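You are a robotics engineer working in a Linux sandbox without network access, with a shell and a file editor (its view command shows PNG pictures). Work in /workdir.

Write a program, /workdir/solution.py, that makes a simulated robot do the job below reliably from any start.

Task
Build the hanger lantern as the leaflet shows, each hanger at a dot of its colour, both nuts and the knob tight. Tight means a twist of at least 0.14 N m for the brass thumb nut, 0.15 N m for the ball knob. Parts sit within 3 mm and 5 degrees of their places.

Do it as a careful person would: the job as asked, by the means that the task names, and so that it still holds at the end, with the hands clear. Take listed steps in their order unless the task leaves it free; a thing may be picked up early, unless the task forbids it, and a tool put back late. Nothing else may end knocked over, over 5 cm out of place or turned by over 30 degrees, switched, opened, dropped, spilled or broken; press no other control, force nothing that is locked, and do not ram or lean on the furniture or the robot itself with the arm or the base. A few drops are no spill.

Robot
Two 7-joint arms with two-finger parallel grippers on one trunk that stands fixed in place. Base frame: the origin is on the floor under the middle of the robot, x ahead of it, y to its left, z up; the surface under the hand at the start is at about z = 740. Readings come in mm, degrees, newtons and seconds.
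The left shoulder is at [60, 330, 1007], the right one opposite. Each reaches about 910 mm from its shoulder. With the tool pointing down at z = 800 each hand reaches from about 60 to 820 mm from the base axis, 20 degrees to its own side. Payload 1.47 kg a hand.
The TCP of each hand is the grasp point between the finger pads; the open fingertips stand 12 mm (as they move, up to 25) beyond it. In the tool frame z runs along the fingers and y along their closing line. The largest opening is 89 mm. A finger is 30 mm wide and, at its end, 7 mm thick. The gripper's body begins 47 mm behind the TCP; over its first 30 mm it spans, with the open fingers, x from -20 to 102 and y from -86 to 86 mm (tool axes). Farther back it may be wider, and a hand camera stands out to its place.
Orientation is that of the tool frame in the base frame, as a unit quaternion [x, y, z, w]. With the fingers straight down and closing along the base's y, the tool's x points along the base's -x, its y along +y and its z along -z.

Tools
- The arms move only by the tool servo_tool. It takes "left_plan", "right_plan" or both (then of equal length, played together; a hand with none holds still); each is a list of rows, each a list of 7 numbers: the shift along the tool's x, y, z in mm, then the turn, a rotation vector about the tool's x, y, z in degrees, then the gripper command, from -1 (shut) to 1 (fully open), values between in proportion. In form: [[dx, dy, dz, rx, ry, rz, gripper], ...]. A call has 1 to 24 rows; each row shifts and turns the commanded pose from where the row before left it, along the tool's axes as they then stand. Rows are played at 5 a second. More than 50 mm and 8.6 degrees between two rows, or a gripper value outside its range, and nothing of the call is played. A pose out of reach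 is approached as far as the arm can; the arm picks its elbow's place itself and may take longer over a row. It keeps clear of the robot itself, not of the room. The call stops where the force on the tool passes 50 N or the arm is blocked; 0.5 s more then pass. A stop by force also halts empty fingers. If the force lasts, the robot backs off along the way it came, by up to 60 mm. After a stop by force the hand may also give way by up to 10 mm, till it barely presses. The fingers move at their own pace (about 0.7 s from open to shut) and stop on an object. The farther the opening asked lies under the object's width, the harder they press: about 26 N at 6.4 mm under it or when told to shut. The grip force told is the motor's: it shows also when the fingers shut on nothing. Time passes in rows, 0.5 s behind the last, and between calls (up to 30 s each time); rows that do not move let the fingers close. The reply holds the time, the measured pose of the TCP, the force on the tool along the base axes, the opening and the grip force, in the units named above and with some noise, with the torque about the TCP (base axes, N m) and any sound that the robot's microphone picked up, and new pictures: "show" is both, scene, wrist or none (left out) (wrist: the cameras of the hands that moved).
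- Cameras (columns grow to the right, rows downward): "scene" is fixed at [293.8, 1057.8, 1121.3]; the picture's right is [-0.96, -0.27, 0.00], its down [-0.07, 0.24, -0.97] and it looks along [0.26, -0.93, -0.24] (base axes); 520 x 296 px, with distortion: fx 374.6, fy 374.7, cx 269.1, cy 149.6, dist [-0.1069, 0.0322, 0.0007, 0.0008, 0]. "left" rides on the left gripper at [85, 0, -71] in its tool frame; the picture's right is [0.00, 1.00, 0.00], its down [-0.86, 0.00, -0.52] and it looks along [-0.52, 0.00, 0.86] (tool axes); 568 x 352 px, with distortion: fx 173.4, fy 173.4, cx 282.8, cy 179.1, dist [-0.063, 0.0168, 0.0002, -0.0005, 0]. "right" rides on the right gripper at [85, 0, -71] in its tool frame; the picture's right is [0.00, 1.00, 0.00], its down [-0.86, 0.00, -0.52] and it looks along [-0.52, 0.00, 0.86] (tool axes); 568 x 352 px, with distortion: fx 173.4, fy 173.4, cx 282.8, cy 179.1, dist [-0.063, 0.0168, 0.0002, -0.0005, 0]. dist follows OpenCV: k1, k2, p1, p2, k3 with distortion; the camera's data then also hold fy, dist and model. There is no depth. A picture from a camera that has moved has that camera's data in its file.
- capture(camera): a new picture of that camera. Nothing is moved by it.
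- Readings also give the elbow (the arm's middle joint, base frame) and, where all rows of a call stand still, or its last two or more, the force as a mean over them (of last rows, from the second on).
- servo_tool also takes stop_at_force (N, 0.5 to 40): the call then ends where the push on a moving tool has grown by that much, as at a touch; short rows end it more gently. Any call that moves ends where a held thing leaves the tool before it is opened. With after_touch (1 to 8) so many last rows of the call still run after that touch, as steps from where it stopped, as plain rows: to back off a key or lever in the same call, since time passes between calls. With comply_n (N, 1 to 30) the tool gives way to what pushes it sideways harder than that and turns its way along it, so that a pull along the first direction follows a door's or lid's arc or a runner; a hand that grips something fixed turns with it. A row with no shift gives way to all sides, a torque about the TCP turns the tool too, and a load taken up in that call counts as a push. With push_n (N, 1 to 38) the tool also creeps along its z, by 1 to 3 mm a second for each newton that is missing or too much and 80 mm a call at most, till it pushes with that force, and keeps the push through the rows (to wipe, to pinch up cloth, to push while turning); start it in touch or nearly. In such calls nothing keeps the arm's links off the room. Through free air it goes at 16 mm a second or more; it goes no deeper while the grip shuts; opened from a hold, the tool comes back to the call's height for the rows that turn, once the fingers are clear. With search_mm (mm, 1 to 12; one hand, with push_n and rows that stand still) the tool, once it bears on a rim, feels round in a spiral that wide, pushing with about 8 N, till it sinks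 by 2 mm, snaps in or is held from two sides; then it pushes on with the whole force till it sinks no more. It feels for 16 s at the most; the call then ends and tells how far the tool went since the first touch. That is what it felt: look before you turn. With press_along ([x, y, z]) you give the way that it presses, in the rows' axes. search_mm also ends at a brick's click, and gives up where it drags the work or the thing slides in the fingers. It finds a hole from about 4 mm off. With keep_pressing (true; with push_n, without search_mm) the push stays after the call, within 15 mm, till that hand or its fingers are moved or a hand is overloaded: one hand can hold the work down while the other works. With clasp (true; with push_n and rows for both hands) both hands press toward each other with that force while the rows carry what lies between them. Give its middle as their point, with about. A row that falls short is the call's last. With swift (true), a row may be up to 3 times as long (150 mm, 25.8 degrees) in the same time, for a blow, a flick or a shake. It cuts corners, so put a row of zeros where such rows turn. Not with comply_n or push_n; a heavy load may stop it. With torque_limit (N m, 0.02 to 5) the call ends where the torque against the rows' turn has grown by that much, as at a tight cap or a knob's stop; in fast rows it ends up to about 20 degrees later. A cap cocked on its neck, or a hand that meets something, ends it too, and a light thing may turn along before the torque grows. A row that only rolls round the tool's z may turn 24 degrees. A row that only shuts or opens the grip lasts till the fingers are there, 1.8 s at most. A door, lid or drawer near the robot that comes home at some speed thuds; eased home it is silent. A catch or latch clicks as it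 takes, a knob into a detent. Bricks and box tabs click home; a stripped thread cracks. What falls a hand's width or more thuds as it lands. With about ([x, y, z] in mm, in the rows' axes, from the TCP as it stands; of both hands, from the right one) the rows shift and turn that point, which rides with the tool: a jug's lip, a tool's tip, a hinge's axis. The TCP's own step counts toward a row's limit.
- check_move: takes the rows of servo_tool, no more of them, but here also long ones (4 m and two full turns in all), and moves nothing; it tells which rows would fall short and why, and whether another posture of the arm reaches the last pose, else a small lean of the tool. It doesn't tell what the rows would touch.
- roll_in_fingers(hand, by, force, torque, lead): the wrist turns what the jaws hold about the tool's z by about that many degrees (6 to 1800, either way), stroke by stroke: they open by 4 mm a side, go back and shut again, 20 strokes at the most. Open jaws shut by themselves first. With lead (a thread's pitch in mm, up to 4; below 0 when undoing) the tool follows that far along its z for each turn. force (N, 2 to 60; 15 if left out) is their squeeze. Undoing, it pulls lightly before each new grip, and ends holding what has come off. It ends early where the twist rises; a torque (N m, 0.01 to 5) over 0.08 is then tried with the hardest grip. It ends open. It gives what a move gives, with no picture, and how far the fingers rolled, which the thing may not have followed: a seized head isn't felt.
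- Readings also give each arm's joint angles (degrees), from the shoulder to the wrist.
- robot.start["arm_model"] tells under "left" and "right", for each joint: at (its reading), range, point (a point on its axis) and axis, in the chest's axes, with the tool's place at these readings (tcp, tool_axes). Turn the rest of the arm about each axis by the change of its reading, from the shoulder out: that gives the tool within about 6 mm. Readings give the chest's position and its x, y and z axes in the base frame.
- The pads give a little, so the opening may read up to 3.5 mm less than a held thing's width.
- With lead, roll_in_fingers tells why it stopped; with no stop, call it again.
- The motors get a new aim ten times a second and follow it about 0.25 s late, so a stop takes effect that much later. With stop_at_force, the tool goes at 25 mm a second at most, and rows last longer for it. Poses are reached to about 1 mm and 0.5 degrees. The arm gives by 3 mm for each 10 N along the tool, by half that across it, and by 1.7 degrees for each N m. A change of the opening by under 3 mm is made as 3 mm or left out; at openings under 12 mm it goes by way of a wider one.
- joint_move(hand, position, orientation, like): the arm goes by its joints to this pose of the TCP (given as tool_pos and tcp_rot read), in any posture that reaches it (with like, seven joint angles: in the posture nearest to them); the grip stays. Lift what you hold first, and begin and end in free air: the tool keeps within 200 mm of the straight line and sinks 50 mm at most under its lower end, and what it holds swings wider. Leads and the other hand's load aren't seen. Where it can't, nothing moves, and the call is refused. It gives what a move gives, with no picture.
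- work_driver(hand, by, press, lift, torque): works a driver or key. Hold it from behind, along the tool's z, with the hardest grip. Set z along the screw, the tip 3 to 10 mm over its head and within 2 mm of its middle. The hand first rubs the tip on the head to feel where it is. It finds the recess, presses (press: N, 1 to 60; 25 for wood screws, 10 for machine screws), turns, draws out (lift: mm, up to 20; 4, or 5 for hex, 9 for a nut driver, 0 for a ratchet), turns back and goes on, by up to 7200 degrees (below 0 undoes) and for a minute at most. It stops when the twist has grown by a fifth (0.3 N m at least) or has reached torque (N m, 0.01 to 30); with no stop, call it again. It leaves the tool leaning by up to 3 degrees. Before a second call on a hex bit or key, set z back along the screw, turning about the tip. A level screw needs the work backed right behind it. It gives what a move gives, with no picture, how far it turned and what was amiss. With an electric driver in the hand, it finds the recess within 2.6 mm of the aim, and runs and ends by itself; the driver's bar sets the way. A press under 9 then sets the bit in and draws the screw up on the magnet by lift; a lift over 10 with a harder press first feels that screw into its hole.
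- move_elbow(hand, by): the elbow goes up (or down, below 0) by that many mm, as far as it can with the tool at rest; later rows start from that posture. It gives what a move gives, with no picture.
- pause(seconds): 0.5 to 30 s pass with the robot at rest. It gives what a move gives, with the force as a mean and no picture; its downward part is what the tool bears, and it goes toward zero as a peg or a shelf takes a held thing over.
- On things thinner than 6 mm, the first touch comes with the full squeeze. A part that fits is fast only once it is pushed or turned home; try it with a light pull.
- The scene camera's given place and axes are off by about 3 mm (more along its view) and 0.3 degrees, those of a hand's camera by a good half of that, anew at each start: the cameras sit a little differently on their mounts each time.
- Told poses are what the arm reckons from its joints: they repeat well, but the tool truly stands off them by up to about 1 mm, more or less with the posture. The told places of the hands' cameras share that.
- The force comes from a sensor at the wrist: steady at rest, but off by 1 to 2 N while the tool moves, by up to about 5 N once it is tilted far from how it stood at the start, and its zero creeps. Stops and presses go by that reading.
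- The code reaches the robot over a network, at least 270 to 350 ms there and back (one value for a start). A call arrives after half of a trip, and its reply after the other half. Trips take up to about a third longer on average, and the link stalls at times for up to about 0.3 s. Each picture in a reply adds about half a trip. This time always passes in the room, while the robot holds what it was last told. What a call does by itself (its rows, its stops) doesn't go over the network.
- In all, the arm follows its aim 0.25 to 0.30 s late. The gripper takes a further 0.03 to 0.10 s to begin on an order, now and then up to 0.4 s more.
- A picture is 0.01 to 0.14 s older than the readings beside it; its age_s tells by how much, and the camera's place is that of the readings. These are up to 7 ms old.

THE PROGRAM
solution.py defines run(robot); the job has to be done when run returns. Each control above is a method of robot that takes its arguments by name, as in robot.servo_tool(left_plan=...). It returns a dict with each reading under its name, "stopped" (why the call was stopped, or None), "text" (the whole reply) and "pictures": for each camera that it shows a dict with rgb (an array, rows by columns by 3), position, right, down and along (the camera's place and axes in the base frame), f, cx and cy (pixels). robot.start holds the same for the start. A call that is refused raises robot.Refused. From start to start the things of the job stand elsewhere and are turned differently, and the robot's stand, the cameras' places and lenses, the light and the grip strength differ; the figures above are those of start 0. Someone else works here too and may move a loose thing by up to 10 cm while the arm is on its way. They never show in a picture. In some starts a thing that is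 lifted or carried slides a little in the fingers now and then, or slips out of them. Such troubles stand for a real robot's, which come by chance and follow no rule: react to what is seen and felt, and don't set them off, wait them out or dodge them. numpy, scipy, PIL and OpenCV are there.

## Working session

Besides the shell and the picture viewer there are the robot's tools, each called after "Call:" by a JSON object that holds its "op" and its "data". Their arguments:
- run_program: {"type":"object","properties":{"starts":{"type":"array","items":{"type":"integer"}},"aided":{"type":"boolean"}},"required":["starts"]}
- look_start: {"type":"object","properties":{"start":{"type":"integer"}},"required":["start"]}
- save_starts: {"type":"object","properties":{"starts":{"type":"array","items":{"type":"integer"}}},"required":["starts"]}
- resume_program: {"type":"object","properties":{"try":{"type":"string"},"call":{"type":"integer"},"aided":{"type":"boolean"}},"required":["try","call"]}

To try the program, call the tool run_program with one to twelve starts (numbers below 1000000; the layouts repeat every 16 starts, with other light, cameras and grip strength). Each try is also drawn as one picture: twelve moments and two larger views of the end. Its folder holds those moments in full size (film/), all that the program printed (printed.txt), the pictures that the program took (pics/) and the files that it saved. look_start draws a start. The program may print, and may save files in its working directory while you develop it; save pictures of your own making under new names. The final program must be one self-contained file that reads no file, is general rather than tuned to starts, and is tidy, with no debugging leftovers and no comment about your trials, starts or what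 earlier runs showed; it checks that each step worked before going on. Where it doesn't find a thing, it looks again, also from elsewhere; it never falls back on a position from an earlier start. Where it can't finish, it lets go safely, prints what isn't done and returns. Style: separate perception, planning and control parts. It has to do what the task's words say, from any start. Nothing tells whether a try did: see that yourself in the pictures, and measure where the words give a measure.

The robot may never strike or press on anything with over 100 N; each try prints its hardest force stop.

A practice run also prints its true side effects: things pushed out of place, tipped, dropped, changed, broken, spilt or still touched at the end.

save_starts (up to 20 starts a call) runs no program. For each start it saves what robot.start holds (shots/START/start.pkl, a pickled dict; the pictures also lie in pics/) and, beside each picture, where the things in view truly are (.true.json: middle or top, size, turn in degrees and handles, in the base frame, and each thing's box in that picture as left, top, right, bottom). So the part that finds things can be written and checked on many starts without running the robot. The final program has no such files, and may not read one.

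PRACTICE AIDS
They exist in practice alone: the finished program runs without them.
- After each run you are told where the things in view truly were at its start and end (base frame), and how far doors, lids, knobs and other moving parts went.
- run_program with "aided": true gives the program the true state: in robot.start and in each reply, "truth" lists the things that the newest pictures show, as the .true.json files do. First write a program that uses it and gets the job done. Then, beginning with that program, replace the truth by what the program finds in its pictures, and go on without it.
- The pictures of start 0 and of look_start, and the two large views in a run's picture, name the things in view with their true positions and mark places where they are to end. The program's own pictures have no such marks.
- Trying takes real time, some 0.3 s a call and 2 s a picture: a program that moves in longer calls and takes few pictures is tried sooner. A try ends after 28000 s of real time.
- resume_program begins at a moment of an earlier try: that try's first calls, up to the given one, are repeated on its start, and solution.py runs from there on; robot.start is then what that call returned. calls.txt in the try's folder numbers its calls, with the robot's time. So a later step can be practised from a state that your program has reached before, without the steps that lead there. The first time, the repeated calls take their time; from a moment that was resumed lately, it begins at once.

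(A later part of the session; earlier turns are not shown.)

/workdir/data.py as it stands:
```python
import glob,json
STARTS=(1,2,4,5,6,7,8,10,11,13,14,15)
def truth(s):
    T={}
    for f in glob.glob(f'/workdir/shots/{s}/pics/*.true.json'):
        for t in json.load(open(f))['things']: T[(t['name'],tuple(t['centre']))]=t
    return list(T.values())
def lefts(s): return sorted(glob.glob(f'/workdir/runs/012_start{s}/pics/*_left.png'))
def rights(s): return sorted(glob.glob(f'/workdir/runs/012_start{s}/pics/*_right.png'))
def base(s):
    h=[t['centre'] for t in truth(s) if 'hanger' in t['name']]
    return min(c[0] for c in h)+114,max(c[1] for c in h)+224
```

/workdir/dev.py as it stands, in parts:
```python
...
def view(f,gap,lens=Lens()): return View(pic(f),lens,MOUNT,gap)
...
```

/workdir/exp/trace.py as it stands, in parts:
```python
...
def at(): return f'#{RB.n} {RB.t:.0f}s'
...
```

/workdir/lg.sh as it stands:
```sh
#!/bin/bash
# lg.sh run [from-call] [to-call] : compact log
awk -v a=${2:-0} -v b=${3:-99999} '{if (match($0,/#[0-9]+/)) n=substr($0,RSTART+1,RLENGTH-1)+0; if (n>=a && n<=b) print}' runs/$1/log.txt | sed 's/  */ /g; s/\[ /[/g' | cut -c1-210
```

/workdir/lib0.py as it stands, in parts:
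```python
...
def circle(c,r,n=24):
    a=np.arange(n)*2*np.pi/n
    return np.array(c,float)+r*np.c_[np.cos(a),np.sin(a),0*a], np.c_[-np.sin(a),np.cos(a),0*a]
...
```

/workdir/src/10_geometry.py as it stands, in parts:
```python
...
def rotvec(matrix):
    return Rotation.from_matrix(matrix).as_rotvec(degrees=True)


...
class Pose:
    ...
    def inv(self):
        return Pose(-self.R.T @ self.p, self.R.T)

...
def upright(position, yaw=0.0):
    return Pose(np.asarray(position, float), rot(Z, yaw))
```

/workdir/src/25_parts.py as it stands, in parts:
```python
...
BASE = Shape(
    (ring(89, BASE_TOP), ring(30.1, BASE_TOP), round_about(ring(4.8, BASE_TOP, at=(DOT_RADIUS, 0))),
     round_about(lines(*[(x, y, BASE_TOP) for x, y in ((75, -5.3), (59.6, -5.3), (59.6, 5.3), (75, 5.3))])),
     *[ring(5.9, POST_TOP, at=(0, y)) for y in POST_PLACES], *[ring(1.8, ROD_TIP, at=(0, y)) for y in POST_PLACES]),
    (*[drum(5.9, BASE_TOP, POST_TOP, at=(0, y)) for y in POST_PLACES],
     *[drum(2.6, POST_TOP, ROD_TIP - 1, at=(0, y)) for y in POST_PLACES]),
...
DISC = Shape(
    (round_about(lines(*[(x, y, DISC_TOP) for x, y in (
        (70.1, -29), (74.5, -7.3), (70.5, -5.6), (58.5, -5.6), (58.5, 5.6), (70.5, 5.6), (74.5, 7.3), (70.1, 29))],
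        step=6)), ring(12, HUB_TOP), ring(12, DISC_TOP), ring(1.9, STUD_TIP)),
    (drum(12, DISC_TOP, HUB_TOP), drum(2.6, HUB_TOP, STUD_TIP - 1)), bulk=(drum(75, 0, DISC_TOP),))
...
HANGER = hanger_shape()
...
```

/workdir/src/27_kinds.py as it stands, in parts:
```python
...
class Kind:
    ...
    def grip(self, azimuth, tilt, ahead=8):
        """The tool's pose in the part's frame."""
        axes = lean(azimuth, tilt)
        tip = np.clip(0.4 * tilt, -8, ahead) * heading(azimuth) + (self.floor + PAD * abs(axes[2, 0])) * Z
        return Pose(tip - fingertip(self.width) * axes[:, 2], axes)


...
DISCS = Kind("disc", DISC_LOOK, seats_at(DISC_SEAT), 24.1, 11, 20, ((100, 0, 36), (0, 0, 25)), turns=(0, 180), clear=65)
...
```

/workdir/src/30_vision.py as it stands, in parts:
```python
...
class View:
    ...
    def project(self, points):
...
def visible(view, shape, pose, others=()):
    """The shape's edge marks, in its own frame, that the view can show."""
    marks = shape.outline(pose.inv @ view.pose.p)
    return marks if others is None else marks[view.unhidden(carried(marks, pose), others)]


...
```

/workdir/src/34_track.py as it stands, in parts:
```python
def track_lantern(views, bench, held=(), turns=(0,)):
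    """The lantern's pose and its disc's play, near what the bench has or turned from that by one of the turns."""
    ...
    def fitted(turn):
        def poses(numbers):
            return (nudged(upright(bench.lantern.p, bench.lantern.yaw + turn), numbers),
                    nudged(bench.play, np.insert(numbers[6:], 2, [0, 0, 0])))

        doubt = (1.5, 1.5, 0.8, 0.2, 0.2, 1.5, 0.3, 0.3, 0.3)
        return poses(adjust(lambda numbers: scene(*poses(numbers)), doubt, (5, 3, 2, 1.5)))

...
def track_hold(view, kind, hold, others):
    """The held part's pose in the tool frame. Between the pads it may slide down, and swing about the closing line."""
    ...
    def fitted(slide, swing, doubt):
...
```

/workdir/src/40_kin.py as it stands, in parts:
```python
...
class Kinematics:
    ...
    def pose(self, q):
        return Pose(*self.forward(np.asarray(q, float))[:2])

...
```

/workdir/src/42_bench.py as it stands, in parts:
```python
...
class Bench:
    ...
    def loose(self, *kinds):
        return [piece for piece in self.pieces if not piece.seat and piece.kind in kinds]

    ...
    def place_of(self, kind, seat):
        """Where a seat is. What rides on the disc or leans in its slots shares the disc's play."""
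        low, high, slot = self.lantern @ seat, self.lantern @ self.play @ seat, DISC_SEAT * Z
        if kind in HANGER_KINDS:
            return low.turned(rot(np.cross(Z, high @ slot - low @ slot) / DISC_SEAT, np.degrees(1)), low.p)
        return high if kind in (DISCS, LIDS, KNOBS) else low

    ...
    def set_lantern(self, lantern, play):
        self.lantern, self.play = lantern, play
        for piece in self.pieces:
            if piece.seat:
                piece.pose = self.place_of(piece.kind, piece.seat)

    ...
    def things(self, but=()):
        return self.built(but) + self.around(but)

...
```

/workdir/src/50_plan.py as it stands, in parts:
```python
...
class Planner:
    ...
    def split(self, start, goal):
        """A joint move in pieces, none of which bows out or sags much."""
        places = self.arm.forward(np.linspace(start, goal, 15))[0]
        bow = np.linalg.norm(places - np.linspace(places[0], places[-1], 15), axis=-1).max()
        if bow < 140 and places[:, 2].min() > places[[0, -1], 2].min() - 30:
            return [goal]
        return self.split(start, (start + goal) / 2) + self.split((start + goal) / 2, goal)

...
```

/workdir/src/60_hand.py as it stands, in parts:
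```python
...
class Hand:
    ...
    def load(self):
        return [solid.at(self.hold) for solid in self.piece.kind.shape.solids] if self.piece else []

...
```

View /workdir/runs/021_start0/film.png

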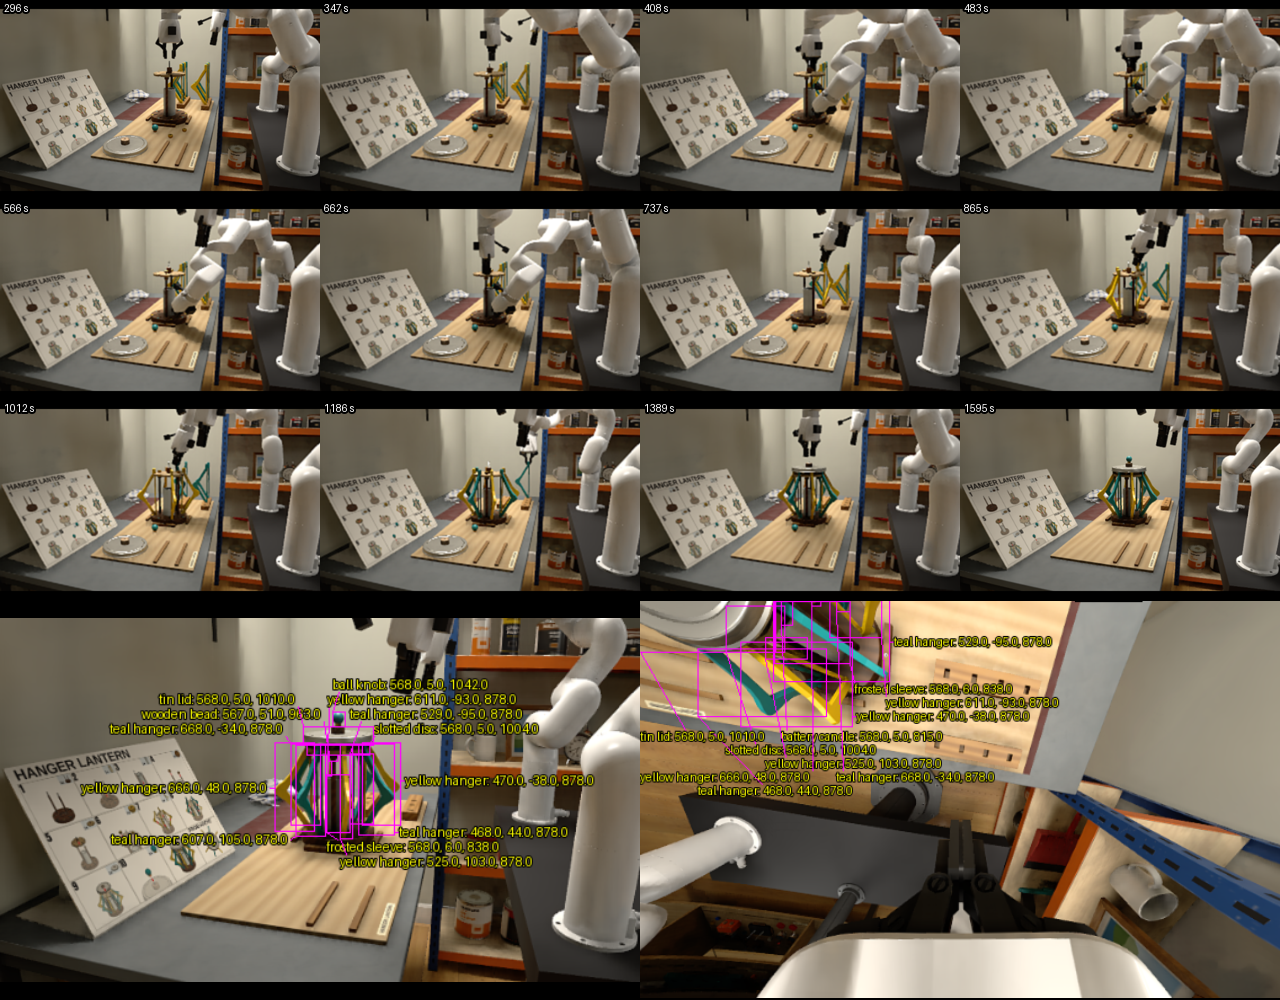

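```bash
cd /workdir && ls -l --time-style=full-iso runs/021_start0/ck_* | awk '{print $7,$9}' | sed 's/\.[0-9]* runs.*ck_/ /' | sort -k2 -n | tr '\n' ' '; echo; ls runs/021_start0/pics | wc -l; ./lg.sh 021_start0 188 254 | grep -v -E " (play[0-9]+) " | cut -c1-170; ./lg.sh 021_start0 744 820 | grep -v -E " (play[0-9]+) " | cut -c1-170
```

```text
09:55:18 157.pkl 09:56:38 188.pkl 10:13:39 254.pkl 10:14:54 282.pkl 10:28:38 345.pkl 10:30:07 375.pkl 10:31:48 404.pkl 10:35:20 463.pkl 10:37:07 492.pkl 10:38:37 522.pkl 10:40:30 552.pkl 10:41:57 582.pkl 10:43:55 611.pkl 10:45:07 628.pkl 10:48:58 689.pkl 10:50:35 724.pkl 10:51:59 755.pkl 11:08:11 818.pkl 
246
 #188 345s look left off [-0.2 -0.2 0.7]
 lantern [566.7 4.2 749.9] y-0.5 t0.1 top [566.5 3.9 989.9] play [-0.6 0.3] -0.1 sup 0.51 0.55
 measure nut [565.6 -42.5 987.6] y-15.5 t0.1 d [-0.5 -0.4 -0.2] like 0.39
 truth brass thumb nut [566.0, -42.0, 992.0] -173.0 0 [986.0, 998.0]
== #188 345s tighten nut
 #190 350s jm l p[384.6 273.1 1131.8] e[-0.2 0.5 -0.2] F[-0.5 -0.3 -0.5] Tz0.01 gap0.0 q [9, -36, 0, 124, 0, 82, 0]
 TEAM left az-30 l0 120 c3 hold az-45 l45 c7 1.4s
 #192 356s jm r p[429. 44.5 986. ] e[-0.4 0.8 0.4] F[2.2 -1. 0.1] Tz-0.10 gap0.0 q [61, 19, 3, 97, -43, 84, 121]
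 #193 358s jm r p[478.6 93.3 855.8] e[0. -0.2 0.2] F[1.9 -0.7 0.1] Tz-0.10 gap0.0 q [60, 40, 1, 85, -45, 76, 126]
 #195 363s TOUCH7 r p[508.1 63.7 805.3] e[-0.3 0.4 0. ] F[2. -0.9 0.5] Tz-0.12 gap0.0
 #198 370s jm l p[509.1 -0.7 1179.5] e[-0.6 -0.1 -0.3] F[-0.5 -0.1 0.3] Tz0.01 gap26.1 q [36, 28, 1, 44, 0, 109, 7]
 #199 372s jm l p[565.5 -42.5 1049.1] e[-0.6 -0.4 -0.7] F[-0.3 0.1 -0.1] Tz0.00 gap26.1 q [36, 34, 1, 56, -1, 90, 7]
 #200 372s look left off [-0.3 -0.3 -0.1]
 lantern [565.2 3.2 749.3] y-0.5 t0.3 top [566.3 3.6 989.3] play [-0.7 0.2] -0.1 sup 0.49 0.62
 stroke False 120 Tz0.00 grip 25.6
 stroke False 120 Tz-0.02 grip 26.5
 stroke False 120 Tz-0.02 grip 25.8
 stroke False 120 Tz0.01 grip 25.7
 stroke False 120 Tz0.02 grip 26.1
 stroke False 120 Tz0.02 grip 26.0
 stroke False 120 Tz0.03 grip 25.3
 stroke False 120 Tz0.02 grip 25.6
 stroke False 120 Tz0.03 grip 25.8
 stroke False 120 Tz0.02 grip 26.2
 stroke False 120 Tz0.01 grip 26.3
 stroke False 120 Tz0.01 grip 26.4
 stroke False 120 Tz-0.02 grip 26.3
 stroke False 120 Tz0.01 grip 25.5
 stroke False 120 Tz0.01 grip 26.5
 stroke False 120 Tz0.02 grip 25.6
 stroke False 120 Tz0.02 grip 25.8
 TEXT 237 stopped in row 3 (left hand): the torque grew by the amount asked; the commanded pose is now the measured one
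 #237 468s TOUCH5 l p[566.6 -42. 1007. ] e[0. 0. 0.] F[2.2 -0.6 0.1] Tz-0.06 gap19.7
 stroke True 36 Tz0.00 grip 0.0
 TEXT 240 stopped in row 3 (left hand): the torque grew by the amount asked; the commanded pose is now the measured one
 #240 474s TOUCH5 l p[566.8 -42.1 1007.1] e[0. 0. 0.] F[1.3 0.8 -0.4] Tz-0.03 gap19.7
 stroke True 41 Tz-0.01 grip 0.0
 stroke False 120 Tz0.04 grip 25.5
 stroke False 120 Tz0.07 grip 25.6
 - #247 488s confirm nut
 #248 488s look left off [-0.2 0.4 0.1]
 lantern [567.7 4.2 750.1] y-0.5 t0.1 top [567.6 4. 990.1] play [-0.6 0.4] -0.3 sup 0.51 0.63
 measure nut [567.5 -41.7 980.7] y-15.5 t0.1 d [0.3 0.3 -0. ] like 0.35
 truth brass thumb nut [568.0, -41.0, 986.0] -75.0 0 [980.0, 992.0]
 #250 491s jm l p[509.2 0.2 1111.6] e[0.1 0.7 0.7] F[-0.5 0.1 -0.1] Tz0.01 gap0.0 q [18, 19, 25, 70, -8, 92, -109]
 #251 494s jm l p[384.3 272.8 1132.3] e[-0.5 0.2 0.3] F[-0.6 -0.9 -0.4] Tz0.02 gap0.0 q [9, -36, 0, 124, 0, 81, 0]
 #253 499s jm r p[428.5 43.1 976.7] e[-0.2 0.6 0.5] F[2.7 -1. 0.2] Tz-0.15 gap0.0 q [61, 19, 2, 98, -43, 83, 122]
 #254 502s jm r p[385.4 -272.8 1131.7] e[0.4 -0. -0.3] F[0.8 -0.9 0.6] Tz0.01 gap0.0 q [10, -36, 0, 124, 0, 82, 0]
== #254 502s add nut
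 #744 1424s look left off [-0.1 -0.2 -0.4]
 hold [-6. 0. 37.6] d [-0.3 0. -0. ] rot [-0. -0. -0.] sup 0.27 world [565.6 5.1 1042.1] y0.3 t0.3
 truth ball knob [566.0, 6.0, 1057.0] 95.0 1 [1041.0, 1072.0]
 lantern [567.6 6.4 749.7] y1.3 t0.1 top [567.2 6. 989.7] play [-0.9 -0.8] -1.1 sup 0.00 -0.04 0.49
 - #744 1424s lower
 #746 1428s TOUCH7 l p[564.8 0.5 1075.9] e[0.4 -0. -0.1] F[-0.8 -0.2 -0.7] Tz0.04 gap27.3
 HEIGHT 10.1
 #748 1429s look left off [0.5 0.1 0.1]
 hold [-6. 0.1 37.7] d [0.1 0.1 0. ] rot [-0. 0. -0.] sup 0.28 world [565.7 0.6 1041.7] y0.3 t0.3
 truth ball knob [566.0, 1.0, 1056.0] 95.0 1 [1041.0, 1072.0]
 lantern [567.9 6.6 749.5] y1.3 t0.2 top [567.1 6.2 989.5] play [-0.9 -0.8] -1.1 sup 0.00 0.00 0.50
 #750 1433s TOUCH7 l p[566.6 5.4 1071.7] e[1.2 -0.1 -0.1] F[1.8 -1.3 -0.5] Tz0.05 gap27.3
 HEIGHT 6.1
 - #754 1441s confirm knob 6
 #755 1441s look left off [-0. -0.4 0.4]
 lantern [568.5 6.9 749.6] y1.3 t0.2 top [568.5 6.3 989.6] play [-0.9 -0.8] -1.1 sup 0.00 0.00 0.56
 measure knob [567.2 4.8 1033.8] y0.2 t0.2 d [-0.5 -0.6 0.1] like 0.44
 truth ball knob [568.0, 6.0, 1048.0] -2.0 0 [1033.0, 1064.0]
== #755 1441s tighten knob
 #757 1446s jm l p[384.4 273.1 1131.6] e[-0.4 0.5 -0.4] F[-0.5 -0.5 -1.2] Tz0.05 gap0.0 q [10, -36, 0, 124, 0, 82, 0]
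 TEAM left az-30 l0 120 c3 hold az-44 l75 c9 1.0s
 #758 1451s jm r p[396.5 47.5 1141.9] e[-0.5 1.1 0. ] F[4.4 -1.2 0.2] Tz-0.33 gap0.0 q [74, 20, 2, 86, -66, 113, 116]
 #759 1452s jm r p[457.2 113.2 821.6] e[0.2 -0.3 -0.3] F[3.7 -1.6 0.1] Tz-0.24 gap0.0 q [71, 62, 0, 68, -63, 98, 136]
 #761 1458s TOUCH7 r p[498.7 73.5 798.3] e[-0.2 0.1 0.1] F[4.6 -1.2 1. ] Tz-0.34 gap0.0
 #764 1464s jm l p[567.4 4.8 1103.8] e[-0.3 -0.6 -0.6] F[-1.2 -0.5 -0.9] Tz0.03 gap32.8 q [32, 32, 2, 51, -1, 98, 3]
 #765 1464s look left off [-0.2 -0.3 -0.4]
 lantern [567.9 6.6 749.6] y0.6 t0.2 top [567.2 5.9 989.6] play [-1. -0.7] -1.1 sup 0.13 0.00 0.45
 stroke False 120 Tz0.06 grip 26.2
 stroke False 120 Tz0.06 grip 26.4
 stroke False 120 Tz0.06 grip 26.1
 stroke False 120 Tz0.06 grip 26.4
 stroke False 120 Tz0.05 grip 25.5
 stroke False 120 Tz0.07 grip 26.1
 stroke False 120 Tz0.05 grip 26.3
 stroke False 120 Tz0.06 grip 26.0
 stroke False 120 Tz0.07 grip 26.1
 stroke False 120 Tz0.07 grip 26.6
 stroke False 120 Tz0.08 grip 25.7
 stroke False 120 Tz0.07 grip 26.2
 stroke False 120 Tz0.07 grip 25.5
 stroke False 120 Tz0.08 grip 26.0
 stroke False 120 Tz0.07 grip 25.7
 stroke False 120 Tz0.07 grip 26.2
 stroke False 120 Tz0.07 grip 25.3
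 TEXT 802 stopped in row 3 (left hand): the torque grew by the amount asked; the commanded pose is now the measured one
 #802 1564s TOUCH5 l p[566.5 5.4 1063.5] e[0. 0. 0.] F[0.6 0.1 -1. ] Tz-0.01 gap27.3
 stroke True 29 Tz0.05 grip 0.0
 TEXT 805 stopped in row 3 (left hand): the torque grew by the amount asked; the commanded pose is now the measured one
 #805 1568s TOUCH5 l p[566.5 5. 1063.3] e[0. 0. 0.] F[0.9 -0.4 -1.1] Tz-0.16 gap27.3
 stroke True 16 Tz0.05 grip 0.0
 stroke False 120 Tz0.29 grip 25.3
 stroke False 120 Tz0.26 grip 25.6
 - #812 1582s confirm knob
 #813 1582s look left off [-0.2 0.5 0. ]
 lantern [569.3 6.6 749.8] y0.6 t0.3 top [569.5 5.6 989.8] play [-1. -0.7] -1.1 sup 0.03 0.00 0.49
 measure knob [566.8 4.6 1027.9] y-0.5 t0.3 d [-1.7 -0.1 0.2] like 0.52
 truth ball knob [568.0, 5.0, 1042.0] 75.0 0 [1027.0, 1058.0]
 #815 1587s jm l p[384.6 272.7 1131.7] e[-0.2 0.1 -0.3] F[-0.9 -0.5 -1.3] Tz0.07 gap0.0 q [10, -36, 0, 124, 0, 81, 0]
 #817 1592s jm r p[395.6 45.5 1133.7] e[-0.5 0.1 0.1] F[4.1 -1.6 -0.2] Tz-0.26 gap0.0 q [77, 20, -1, 88, -64, 111, 116]
 #818 1595s jm r p[384.9 -273.1 1132.1] e[-0.1 -0.3 0.1] F[1.1 -0.6 0.1] Tz0.00 gap0.0 q [10, -36, 0, 124, 0, 81, 0]
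 - #818 1595s turn_lantern 0
The lantern is built.
END #818 1595s real 4374
```

```bash
cd /workdir && ./lg.sh 021_start0 413 463 | grep -v "TEXT" | cut -c1-150
```

```text
 #413 828s look right off [0.5 0.9 -0.1]
 lantern [571.5 5.7 749.3] y-137.2 t0.3 top [570.4 5.7 989.3] play [0.1 0.2] -0.4 sup 0.45 0.51
 truth lantern base [569.0, 5.0, 870.0] 133.0 0 [749.0, 991.0]
 PLAN right az90 l20 c10 [-11, 7, 0, 97, 19, 82, -105] 0.7s
 - #413 828s take yellow hanger
 #414 832s play1 r p[571.1 5.5 1036.2] e[-0.1 0.6 -0. ] F[0.7 -0.4 0.1] Tz-0.02 gap30.7
 #415 833s jm r p[503. -36.8 1156.8] e[-0.4 0.3 0.9] F[0.4 -0.2 0.5] Tz-0.02 gap30.7 q [22, 16, 14, 66, -4, 98, 30]
 #416 836s jm r p[559.2 -344.7 1048.7] e[-0.3 0. -0.6] F[0.3 -0.3 0.7] Tz0.01 gap30.7 q [-15, 6, 5, 97, 19, 82, -104]
 #417 836s look right off [0.4 0.8 -0.8]
 measure yellow hanger [554.2 -328.9 754.5] y-0.2 t1.5 d [-1.1 1.6 0.2] like 0.47
 truth yellow hanger [594.0, -329.0, 877.0] 0.0 1 [751.0, 1003.0]
 #418 838s play1 r p[561.7 -343.2 1049.5] e[0.1 0.5 0.1] F[0.2 -0.2 0.7] Tz0.00 gap30.7
 #419 841s play8 r p[560.2 -329.5 1011.7] e[-0.5 0.6 -0.1] F[0.2 -0.2 0.7] Tz0.00 gap30.7
 #420 842s play1 r p[560.2 -329.4 1011.6] e[-0.5 0.7 -0.2] F[0.1 -0.2 0.8] Tz0.00 gap15.9
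 #421 844s play4 r p[560.3 -329.9 1049.3] e[-0.4 0.2 -0.5] F[0.4 -0.5 -0.2] Tz-0.01 gap15.9
 #422 844s look right off [0.2 0.6 -0.5]
 hold [-87.7 0.2 241.9] d [-0.6 0.2 -0.1] rot [-0.1 -0.1 0.2] sup 0.43 world [555.2 -329.2 792. ] y-0.4 t1.3
 truth yellow hanger [595.0, -330.0, 915.0] 0.0 2 [788.0, 1041.0]
 - #422 844s bring
 PLAN right az90 l20 c6 [-9, 7, 0, 96, 20, 82, -102] 0.0s
 #423 846s play1 r p[560.4 -329.8 1049.3] e[-0.3 0.3 -0.5] F[0.4 -0.5 -0.2] Tz0.00 gap15.9
 #425 854s play26 r p[516.1 -110.4 1049. ] e[0.1 -0.5 0.6] F[1.7 -0.8 -0.4] Tz-0.01 gap15.9
 #426 854s look right off [0.4 0.2 0.1]
 hold [-87.7 0.6 242. ] d [0.1 0.4 0.1] rot [-0.1 0. -0.1] sup 0.45 world [519.1 -110.3 791. ] y-114.6 t0.5
 truth yellow hanger [501.0, -144.0, 915.0] -114.0 0 [790.0, 1040.0]
 lantern [571.3 5.9 749.1] y-136.9 t0.2 top [570.6 5.6 989.1] play [0.2 0.1] -0.7 sup 0.45 0.65
 #427 858s play8 r p[532.6 -76.1 1040.9] e[0.4 -0.7 -0.4] F[1.6 -0.7 -0.4] Tz-0.03 gap15.9
 #428 858s look right off [0.8 -0.3 -0.8]
 hold [-88.6 1.5 242. ] d [-0.9 0.8 -0.1] rot [-0. -0.2 -0.5] sup 0.43 world [534.6 -76.7 782.9] y-114.1 t0.3
 truth yellow hanger [517.0, -110.0, 907.0] -114.0 0 [782.0, 1032.0]
 lantern [571.6 5.7 749.2] y-137.0 t0.2 top [570.7 5.4 989.2] play [0.2 0. ] -0.5 sup 0.41 0.65
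 #429 861s play5 r p[541.4 -55.8 1040.2] e[0.2 -0.2 -0.5] F[1.2 -1. -0.1] Tz0.00 gap15.9
 #430 861s look right off [0.8 0.5 -0.2]
 hold [-88.8 1.2 241.8] d [-0.2 -0.2 -0.1] rot [0.1 -0.1 -0.1] sup 0.42 world [545.6 -55.1 782.9] y-114.5 t0.7
 truth yellow hanger [527.0, -89.0, 906.0] -115.0 1 [781.0, 1032.0]
 lantern [571.9 5.3 749.5] y-137.2 t0.3 top [570.8 5.3 989.5] play [-0. 0.] -0.4 sup 0.35 0.60
 - #430 861s lower
 #431 864s play1 r p[541.5 -55.5 1038.8] e[0.1 -0.1 -0.1] F[1.6 -0.9 -0.6] Tz0.00 gap15.9
 #432 865s TOUCH17 r p[541.7 -55.2 1035.9] e[0.3 0.2 -0. ] F[1.4 -0.5 0.1] Tz-0.02 gap15.9
 HEIGHT 25.0
 #433 866s play1 r p[541.5 -55.3 1038.7] e[0. 0.1 -0.2] F[1.6 -0.7 0. ] Tz-0.01 gap15.9
 #434 866s look right off [0.7 0.4 -0.5]
 hold [-89.2 1. 242.2] d [-0.1 -0.2 -0.5] rot [0. -0. 0.1] sup 0.42 world [545.6 -54.8 780.3] y-114.6 t0.7
 truth yellow hanger [527.0, -89.0, 904.0] -115.0 1 [779.0, 1030.0]
 lantern [571.9 5.1 749.3] y-137.1 t0.3 top [570.9 5.1 989.3] play [0. -0.2] -0.5 sup 0.35 0.59
 #435 869s play1 r p[541.6 -55.3 1038.7] e[0. 0.3 -0.6] F[1.5 -0.6 -0.2] Tz-0.02 gap15.9
 #436 870s TOUCH18 r p[541.9 -56. 1035.9] e[0.3 -0.4 -0.1] F[1.5 -0.6 0.7] Tz-0.02 gap15.9
 HEIGHT 24.6
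 #437 872s play1 r p[541.3 -56.4 1038.5] e[-0.3 -0.8 -0.8] F[1.3 -0.8 -0.3] Tz-0.02 gap15.9
 #438 872s look right off [-0.2 -0.4 -0.7]
 hold [-89.5 1.5 242.4] d [0. 0.4 -0.4] rot [-0.1 -0. -0.1] sup 0.41 world [544.5 -56.1 780.3] y-114.5 t0.6
 truth yellow hanger [526.0, -90.0, 905.0] -115.0 1 [779.0, 1030.0]
 lantern [571.3 4.9 749.3] y-137.0 t0.2 top [570.5 5. 989.3] play [0. -0.3] -0.5 sup 0.34 0.60
 #439 874s play1 r p[540. -55.4 1039.8] e[0.1 -0.4 0.2] F[1.4 -0.6 -0.2] Tz-0.02 gap15.9
 #440 876s TOUCH17 r p[540.1 -55.5 1035.9] e[0.2 -0.5 -0.1] F[1.3 -0.9 0.3] Tz0.01 gap15.9
 HEIGHT 24.3
 #441 876s play1 r p[539.9 -55.4 1039.8] e[-0. -0.4 0.2] F[1.6 -0.9 -0.3] Tz-0.01 gap15.9
 #442 876s look right off [0.4 0.1 -0.4]
 hold [-89.7 1.8 242.1] d [-0.1 0.3 -0.6] rot [-0.1 -0.1 -0. ] sup 0.43 world [543. -55.2 781. ] y-114.5 t0.5
 truth yellow hanger [525.0, -89.0, 905.0] -115.0 1 [780.0, 1031.0]
 lantern [571.9 5.1 749.3] y-137.1 t0.2 top [570.9 5.1 989.3] play [0. -0.5] -0.5 sup 0.36 0.59
 #443 879s play2 r p[542.3 -56.7 1039.1] e[-0.5 -0.6 -0.3] F[1.3 -0.7 -0.1] Tz-0.01 gap15.9
 #444 881s TOUCH18 r p[543. -56.3 1036.2] e[0.1 -0.2 -0. ] F[1.2 -1. 0.2] Tz0.01 gap15.9
 HEIGHT 24.8
 #445 882s play1 r p[543. -56.3 1038.8] e[0.2 -0.2 -0.6] F[1.4 -0.9 -0.7] Tz0.00 gap15.9
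 #446 882s look right off [0.6 0.2 -0.9]
 hold [-89.7 1.5 242.7] d [0.2 -0.4 -0.1] rot [0.1 0.1 0.1] sup 0.41 world [546.3 -55.9 779.7] y-114.6 t0.7
 truth yellow hanger [528.0, -90.0, 905.0] -115.0 1 [779.0, 1030.0]
 lantern [571.7 4.7 749.4] y-137.0 t0.2 top [571. 5. 989.4] play [0.1 -0.6] -0.5 sup 0.34 0.59
 #447 884s play1 r p[540.9 -57.3 1039.8] e[-0.2 -0.6 -0.3] F[1.8 -1.4 -0.1] Tz0.01 gap15.9
 #448 886s TOUCH17 r p[541. -56.5 1035.9] e[-0.2 0.2 -0.1] F[1.5 -0.6 0.3] Tz-0.01 gap15.9
 HEIGHT 23.8
 #449 887s play1 r p[540.7 -56.7 1039.8] e[-0.5 0. -0.3] F[1.5 -0.9 -0.3] Tz-0.02 gap15.9
 #450 887s look right off [0.2 0.4 -0.7]
 hold [-89.8 1.3 242.6] d [-0.1 -0.1 0.1] rot [0. -0. 0.1] sup 0.44 world [545. -58.1 780.8] y-114.7 t0.9
 truth yellow hanger [526.0, -92.0, 906.0] -115.0 1 [781.0, 1031.0]
 lantern [571.8 4.8 749.4] y-137.0 t0.1 top [571.2 4.9 989.4] play [0.1 -0.8] -0.5 sup 0.33 0.60
 #451 889s play1 r p[542.8 -55. 1039.6] e[0.5 -0.9 -0.4] F[1. -2.5 -0.5] Tz-0.02 gap15.9
 #452 891s TOUCH18 r p[541.8 -54.4 1035.8] e[-0.6 -0.3 -0.1] F[1.1 -1.9 0.2] Tz0.00 gap15.9
 HEIGHT 23.8
 #453 892s play1 r p[542.6 -54.9 1039.4] e[0.3 -0.9 -0.6] F[1. -2.1 -0.4] Tz-0.02 gap15.9
 #454 892s look right off [1. -0.6 -0.7]
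 hold [-89.7 1. 242.3] d [0. -0.3 -0.1] rot [0. -0. 0.2] sup 0.43 world [546.7 -57. 781.1] y-114.9 t0.9
 truth yellow hanger [528.0, -90.0, 906.0] -115.0 1 [781.0, 1031.0]
 lantern [572.1 4.8 749.4] y-137.0 t0.2 top [571.4 4.8 989.4] play [0.1 -0.9] -0.5 sup 0.34 0.60
 #455 894s play2 r p[539.3 -54. 1039.7] e[0.4 -0.1 -0. ] F[1.5 -1. -0.2] Tz-0.01 gap15.9
 #456 896s TOUCH18 r p[539.3 -55.2 1031.4] e[0.4 -1.3 0. ] F[2.3 -2.8 -0.4] Tz0.01 gap15.9
 #457 900s play13 r p[538.8 -54.1 1030.7] e[-0.1 -0.2 0.2] F[1.1 -0.7 -0.8] Tz-0.02 gap15.9
 #458 903s TOUCH13 r p[538.8 -54.5 1020. ] e[-0.1 -0.5 -0. ] F[1.9 -0.8 0.4] Tz-0.03 gap15.9
 #459 906s play13 r p[538.5 -54.6 1018.3] e[-0.4 -0.7 -0.9] F[0.7 -0.9 -0.3] Tz-0.02 gap15.9
 #460 908s TOUCH7 r p[538.6 -54.4 1014. ] e[-0.3 -0.5 0. ] F[1.5 -0.9 -0.4] Tz-0.03 gap15.9
 HEIGHT 2.3
 #461 909s play3 r p[538.3 -56.3 1014.9] e[0.2 -0.5 0.9] F[1.6 -0.9 0.2] Tz-0.01 gap20.0
 #462 911s play5 r p[525.5 -49.7 1052.3] e[0.4 0.2 1. ] F[1.2 -0.7 0.5] Tz-0.02 gap20.0
 - #462 911s confirm yellow hanger 0
 #463 911s look right off [0.8 0.4 0.6]
 lantern [569.8 5.1 749.8] y-138.0 t0.1 top [569.5 5.2 989.8] play [0. -0.6] -0.7 sup 0.35 0.58
 measure yellow hanger [539.3 -57.6 753.8] y-115.6 t0.3 d [-1.4 -1.8 0. ] like 0.44
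 truth yellow hanger [521.0, -92.0, 878.0] -116.0 1 [752.0, 1003.0]
== #463 911s add yellow hanger
 - #463 911s turn_lantern -45 5
 PLAN right az-3 l0 c6 [33, 28, 0, 67, 0, 84, 36] 0.2s
```

```bash
cd /workdir && for r in 019 020; do grep -E "^END|START" runs/${r}_start0/log.txt; done; ls -l --time-style=full-iso runs/019_start0/ck_* | awk '{print $7,$9}' | sed 's/\.[0-9]* runs.*ck_/ /' | sort -k2 -n | tr '\n' ' '; grep -E "^==" runs/019_start0/log.txt; ls runs/021_start0; sed -n '195,215p' runs/021_start0/calls.txt | cut -c1-120; python - <<'E'
import glob,os
for r in ('020','021'):
    f=sorted(glob.glob(f'/workdir/runs/{r}_start0/pics/*.png'))[:40];t0=os.path.getmtime(f[0])
    print([(os.path.basename(x)[:3],round(os.path.getmtime(x)-t0)) for x in f])
E
```

```text
START KEYS ['stopped', 'text', 't', 'left_tool_pos'] 295.8
END #361 821s real 1270
START KEYS ['stopped', 'text', 't', 'left_tool_pos'] 424.4
END #315 613s real 1102
07:51:28 157.pkl 07:52:46 188.pkl 08:03:25 275.pkl 08:04:37 306.pkl == #157 0s add nut
== #188 344s tighten nut
== #275 574s add nut
== #306 626s tighten nut
== #353 806s tighten nut
calls.txt
ck_157.pkl
ck_188.pkl
ck_254.pkl
ck_282.pkl
ck_345.pkl
ck_375.pkl
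ck_404.pkl
ck_463.pkl
ck_492.pkl
ck_522.pkl
ck_552.pkl
ck_582.pkl
ck_611.pkl
ck_628.pkl
ck_689.pkl
ck_724.pkl
ck_755.pkl
ck_818.pkl
film
film.png
log.txt
pics
printed.txt
solution.py
195 362.9 s servo_tool
196 365.4 s servo_tool
197 367.3 s servo_tool
198 370.1 s joint_move
199 371.7 s joint_move
200 372.0 s capture
201 375.0 s servo_tool
202 376.7 s servo_tool
203 378.6 s servo_tool
204 381.9 s servo_tool
205 383.8 s servo_tool
206 387.2 s servo_tool
207 389.1 s servo_tool
208 392.6 s servo_tool
209 394.4 s servo_tool
210 397.8 s servo_tool
211 399.6 s servo_tool
212 403.0 s servo_tool
213 404.9 s servo_tool
214 408.5 s servo_tool
215 410.4 s servo_tool
[('258', 0), ('261', 0), ('266', 0), ('272', 0), ('277', 0), ('282', 0), ('287', 0), ('293', 0), ('298', 0), ('303', 0), ('309', 0), ('314', 0), ('319', 0), ('325', 0), ('330', 0), ('335', 0), ('340', 0), ('346', 0), ('351', 0), ('367', 0), ('382', 0)]
[('190', 0), ('194', 0), ('196', 0), ('199', 0), ('205', 0), ('209', 0), ('212', 0), ('216', 0), ('223', 0), ('237', 0), ('290', 0), ('299', 0), ('302', 0), ('304', 0), ('309', 0), ('312', 0), ('314', 0), ('318', 0), ('326', 0), ('337', 0), ('388', 0), ('398', 0), ('403', 0), ('407', 0), ('412', 0), ('416', 0), ('418', 0), ('420', 0), ('425', 0), ('429', 0), ('434', 0), ('438', 0), ('443', 0), ('446', 0), ('448', 0), ('450', 0), ('455', 0), ('459', 0), ('465', 0), ('469', 0)]
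```

```bash
cd /workdir && cat > rp.py <<'E'
"replay helpers: ck(run,n) -> job; looks(run) -> {call: pic}"
from dev import *
import pickle,re
G=globals()
class Un(pickle.Unpickler):
    def find_class(s,m,n): return G[n] if n in G and m not in('numpy','builtins') and not m.startswith('numpy') else super().find_class(m,n)
    def persistent_load(s,k): return None if k=='ROBOT' else G[k[0]][k[1]] if isinstance(k,tuple) else G[k]
def ck(run,n): return Un(open(f'/workdir/runs/{run}/ck_{n}.pkl','rb')).load()[1]
def looks(run):
    c=[int(m) for m in re.findall(r'#(\d+) \d+s look ',open(f'/workdir/runs/{run}/log.txt').read())]
    f=sorted(glob.glob(f'/workdir/runs/{run}/pics/*.png'),key=lambda x:int(x.split('/')[-1].split('_')[0]))
    f=[x for x in f if not x.split('/')[-1].startswith('000')]
    assert len(c)==len(f),(len(c),len(f));return dict(zip(c,f))
def ps(p): return f'{p.p} y{p.yaw:.1f} t{p.tilt:.1f}' if p else None
E
cat > t13.py <<'E'
from rp import *
run='021_start0';L=looks(run)
out=[]
for c0,calls in ((404,(413,422,426,428,430)),(628,(628,636,640,642,644))):
    j=ck(run,c0);b=j.bench;h=j.right
    cs=[c for c in L if c>=c0][:14];print(cs)
E
python t13.py; grep -E "look|lower|bring|take" runs/021_start0/log.txt | awk '{print $1,$2,$3,$4}' | sed -n '/#628/,/#650/p' | tr '\n' ';'; cat runs/021_start0/pics/190_left.json | head -c 600; ls runs/021_start0/pics | head -5
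```

```text
- #628 1226s take;#631 1229s look right;#636 1236s look right;- #636 1236s bring;#640 1245s look right;#642 1249s look right;#644 1252s look right;- #644 1252s lower;#654 1272s look right;#658 1278s look right;#662 1283s look right;#666 1288s look right;#670 1293s look right;#674 1298s look right;#678 1304s look right;#682 1309s look right;#689 1323s look right;#694 1333s look left;#696 1336s look left;- #696 1336s take;#699 1342s look left;#704 1349s look left;- #704 1349s bring;#707 1357s look left;#709 1363s look left;#711 1366s look left;- #711 1366s lower;#715 1372s look left;#719 1378s look left;#724 1389s look left;#728 1397s look left;#730 1399s look left;- #730 1399s take;#733 1405s look left;#738 1413s look left;- #738 1413s bring;#742 1420s look left;#744 1424s look left;- #744 1424s lower;#748 1429s look left;#755 1441s look left;#765 1464s look left;#813 1582s look left;{"position": [606.9, -70.5, 1142.5], "right": [-0.8734, -0.4871, -0.003], "down": [-0.4175, 0.7455, 0.5195], "along": [-0.2509, 0.4549, -0.8545], "f": 173.4, "cx": 282.8, "cy": 179.1, "fy": 173.4, "dist": [-0.063, 0.0168, 0.0002, -0.0005, 0], "model": "radial", "age_s": 0.016}190_left.json
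190_left.png
194_left.json
194_left.png
196_left.jsonTraceback (most recent call last):
  File "/workdir/t13.py", line 2, in <module>
    run='021_start0';L=looks(run)
                       ~~~~~^^^^^
  File "/workdir/rp.py", line 13, in looks
    assert len(c)==len(f),(len(c),len(f));return dict(zip(c,f))
           ^^^^^^^^^^^^^^
AssertionError: (122, 123)
```

```bash
cd /workdir && sed -i 's/    assert len(c)==len(f),(len(c),len(f));return dict(zip(c,f))/    return dict(zip(c,f[len(f)-len(c):]))/' rp.py && cat > t13.py <<'E'
from rp import *
run='021_start0';L=looks(run)
out=[]
for c0,c1,calls in ((404,463,(413,422,426,428,430)),(628,689,(None,636,640,642,644))):
    j=ck(run,c0);b=j.bench;h=j.right;new=ck(run,c1).bench
    pc=[p for p in new.pieces if p.seat][-1];k=pc.kind
    old=min(b.loose(k),key=lambda p:np.linalg.norm(p.pose.p-b.lantern.p));b.pieces.remove(old)
    if calls[0]:
        b.set_lantern(upright(b.lantern.p,-135),b.play);b.set_lantern(*track_lantern([view(L[calls[0]],74,h.lens)],b,(),(0,-4,4)))
    hold=k.grip(90,20).inv
    for c in calls[1:]:
        v=view(L[c],15.9,h.lens);hold=track_hold(v,k,hold,b.things())
        if c!=calls[1]: b.set_lantern(*track_lantern([v],b,[s.at(v.tool@hold) for s in HANGER.solids]))
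        pl=b.place_of(k,pc.seat);print(c,ps(v.tool@hold),'rel',(pl.inv@v.tool@hold).p,rotvec((pl.inv@v.tool@hold).R))
        if c in calls[3:]: out.append((v,[(HANGER,v.tool@hold,b.things()),(BASE,b.lantern,b.things([BASE])),(DISC,b.fitted(DISCS)[0].pose,b.things([b.fitted(DISCS)[0]]))],pl))
ims=[]
for v,th,pl in out:
    c=v.project(pl.p+25*Z).astype(int);lo=c-[45,45];K=6
    im=cv2.resize(v.rgb[lo[1]:lo[1]+80,lo[0]:lo[0]+90,::-1].astype(np.uint8),None,fx=K,fy=K,interpolation=cv2.INTER_CUBIC)
    for s,p,o in th:
        for q in v.project(p@visible(v,s,p,o)[:,0]): cv2.circle(im,tuple(((q-lo+.5)*K).astype(int)),1,(255,0,255),-1)
    ims.append(im)
cv2.imwrite('v/a.png',np.vstack([np.hstack(ims[:2]),np.hstack(ims[2:])]));cv2.imwrite('v/b.png',cv2.resize(out[1][0].rgb[:,:,::-1],None,fx=2,fy=2))
E
python t13.py
```

```text
422 [ 555.26 -329.29  791.74] y-0.4 t1.2 rel [243.37 126.12  38.95] [ -1.7    0.84 114.39]
426 [ 519.11 -110.34  790.77] y-114.6 t0.5 rel [59.83  0.72 38.11] [ 0.16 -0.04 -0.19]
428 [534.58 -76.76 782.66] y-114.1 t0.3 rel [22.78  0.72 29.73] [-0.06 -0.25  0.45]
430 [545.58 -55.19 782.73] y-114.5 t0.7 rel [-1.61  1.47 29.4 ] [0.22 0.23 0.19]
636 [ 414.04 -382.52  787.92] y2.9 t4.0 rel [351.66 -12.45  34.75] [  0.98   4.93 112.9 ]
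640 [ 527.11 -112.47  790.05] y-105.0 t3.0 rel [59.81  0.44 37.34] [ 2.43 -0.27  5.05]
642 [541.49 -75.   780.99] y-105.7 t3.3 rel [20.15  1.19 28.2 ] [2.82 0.07 4.22]
644 [552.61 -51.49 780.24] y-107.1 t3.9 rel [-5.95  3.18 27.38] [3.21 0.97 2.74][ WARN:0@7.583] global loadsave.cpp:1063 imwrite_ Unsupported depth image for selected encoder is fallbacked to CV_8U.
```

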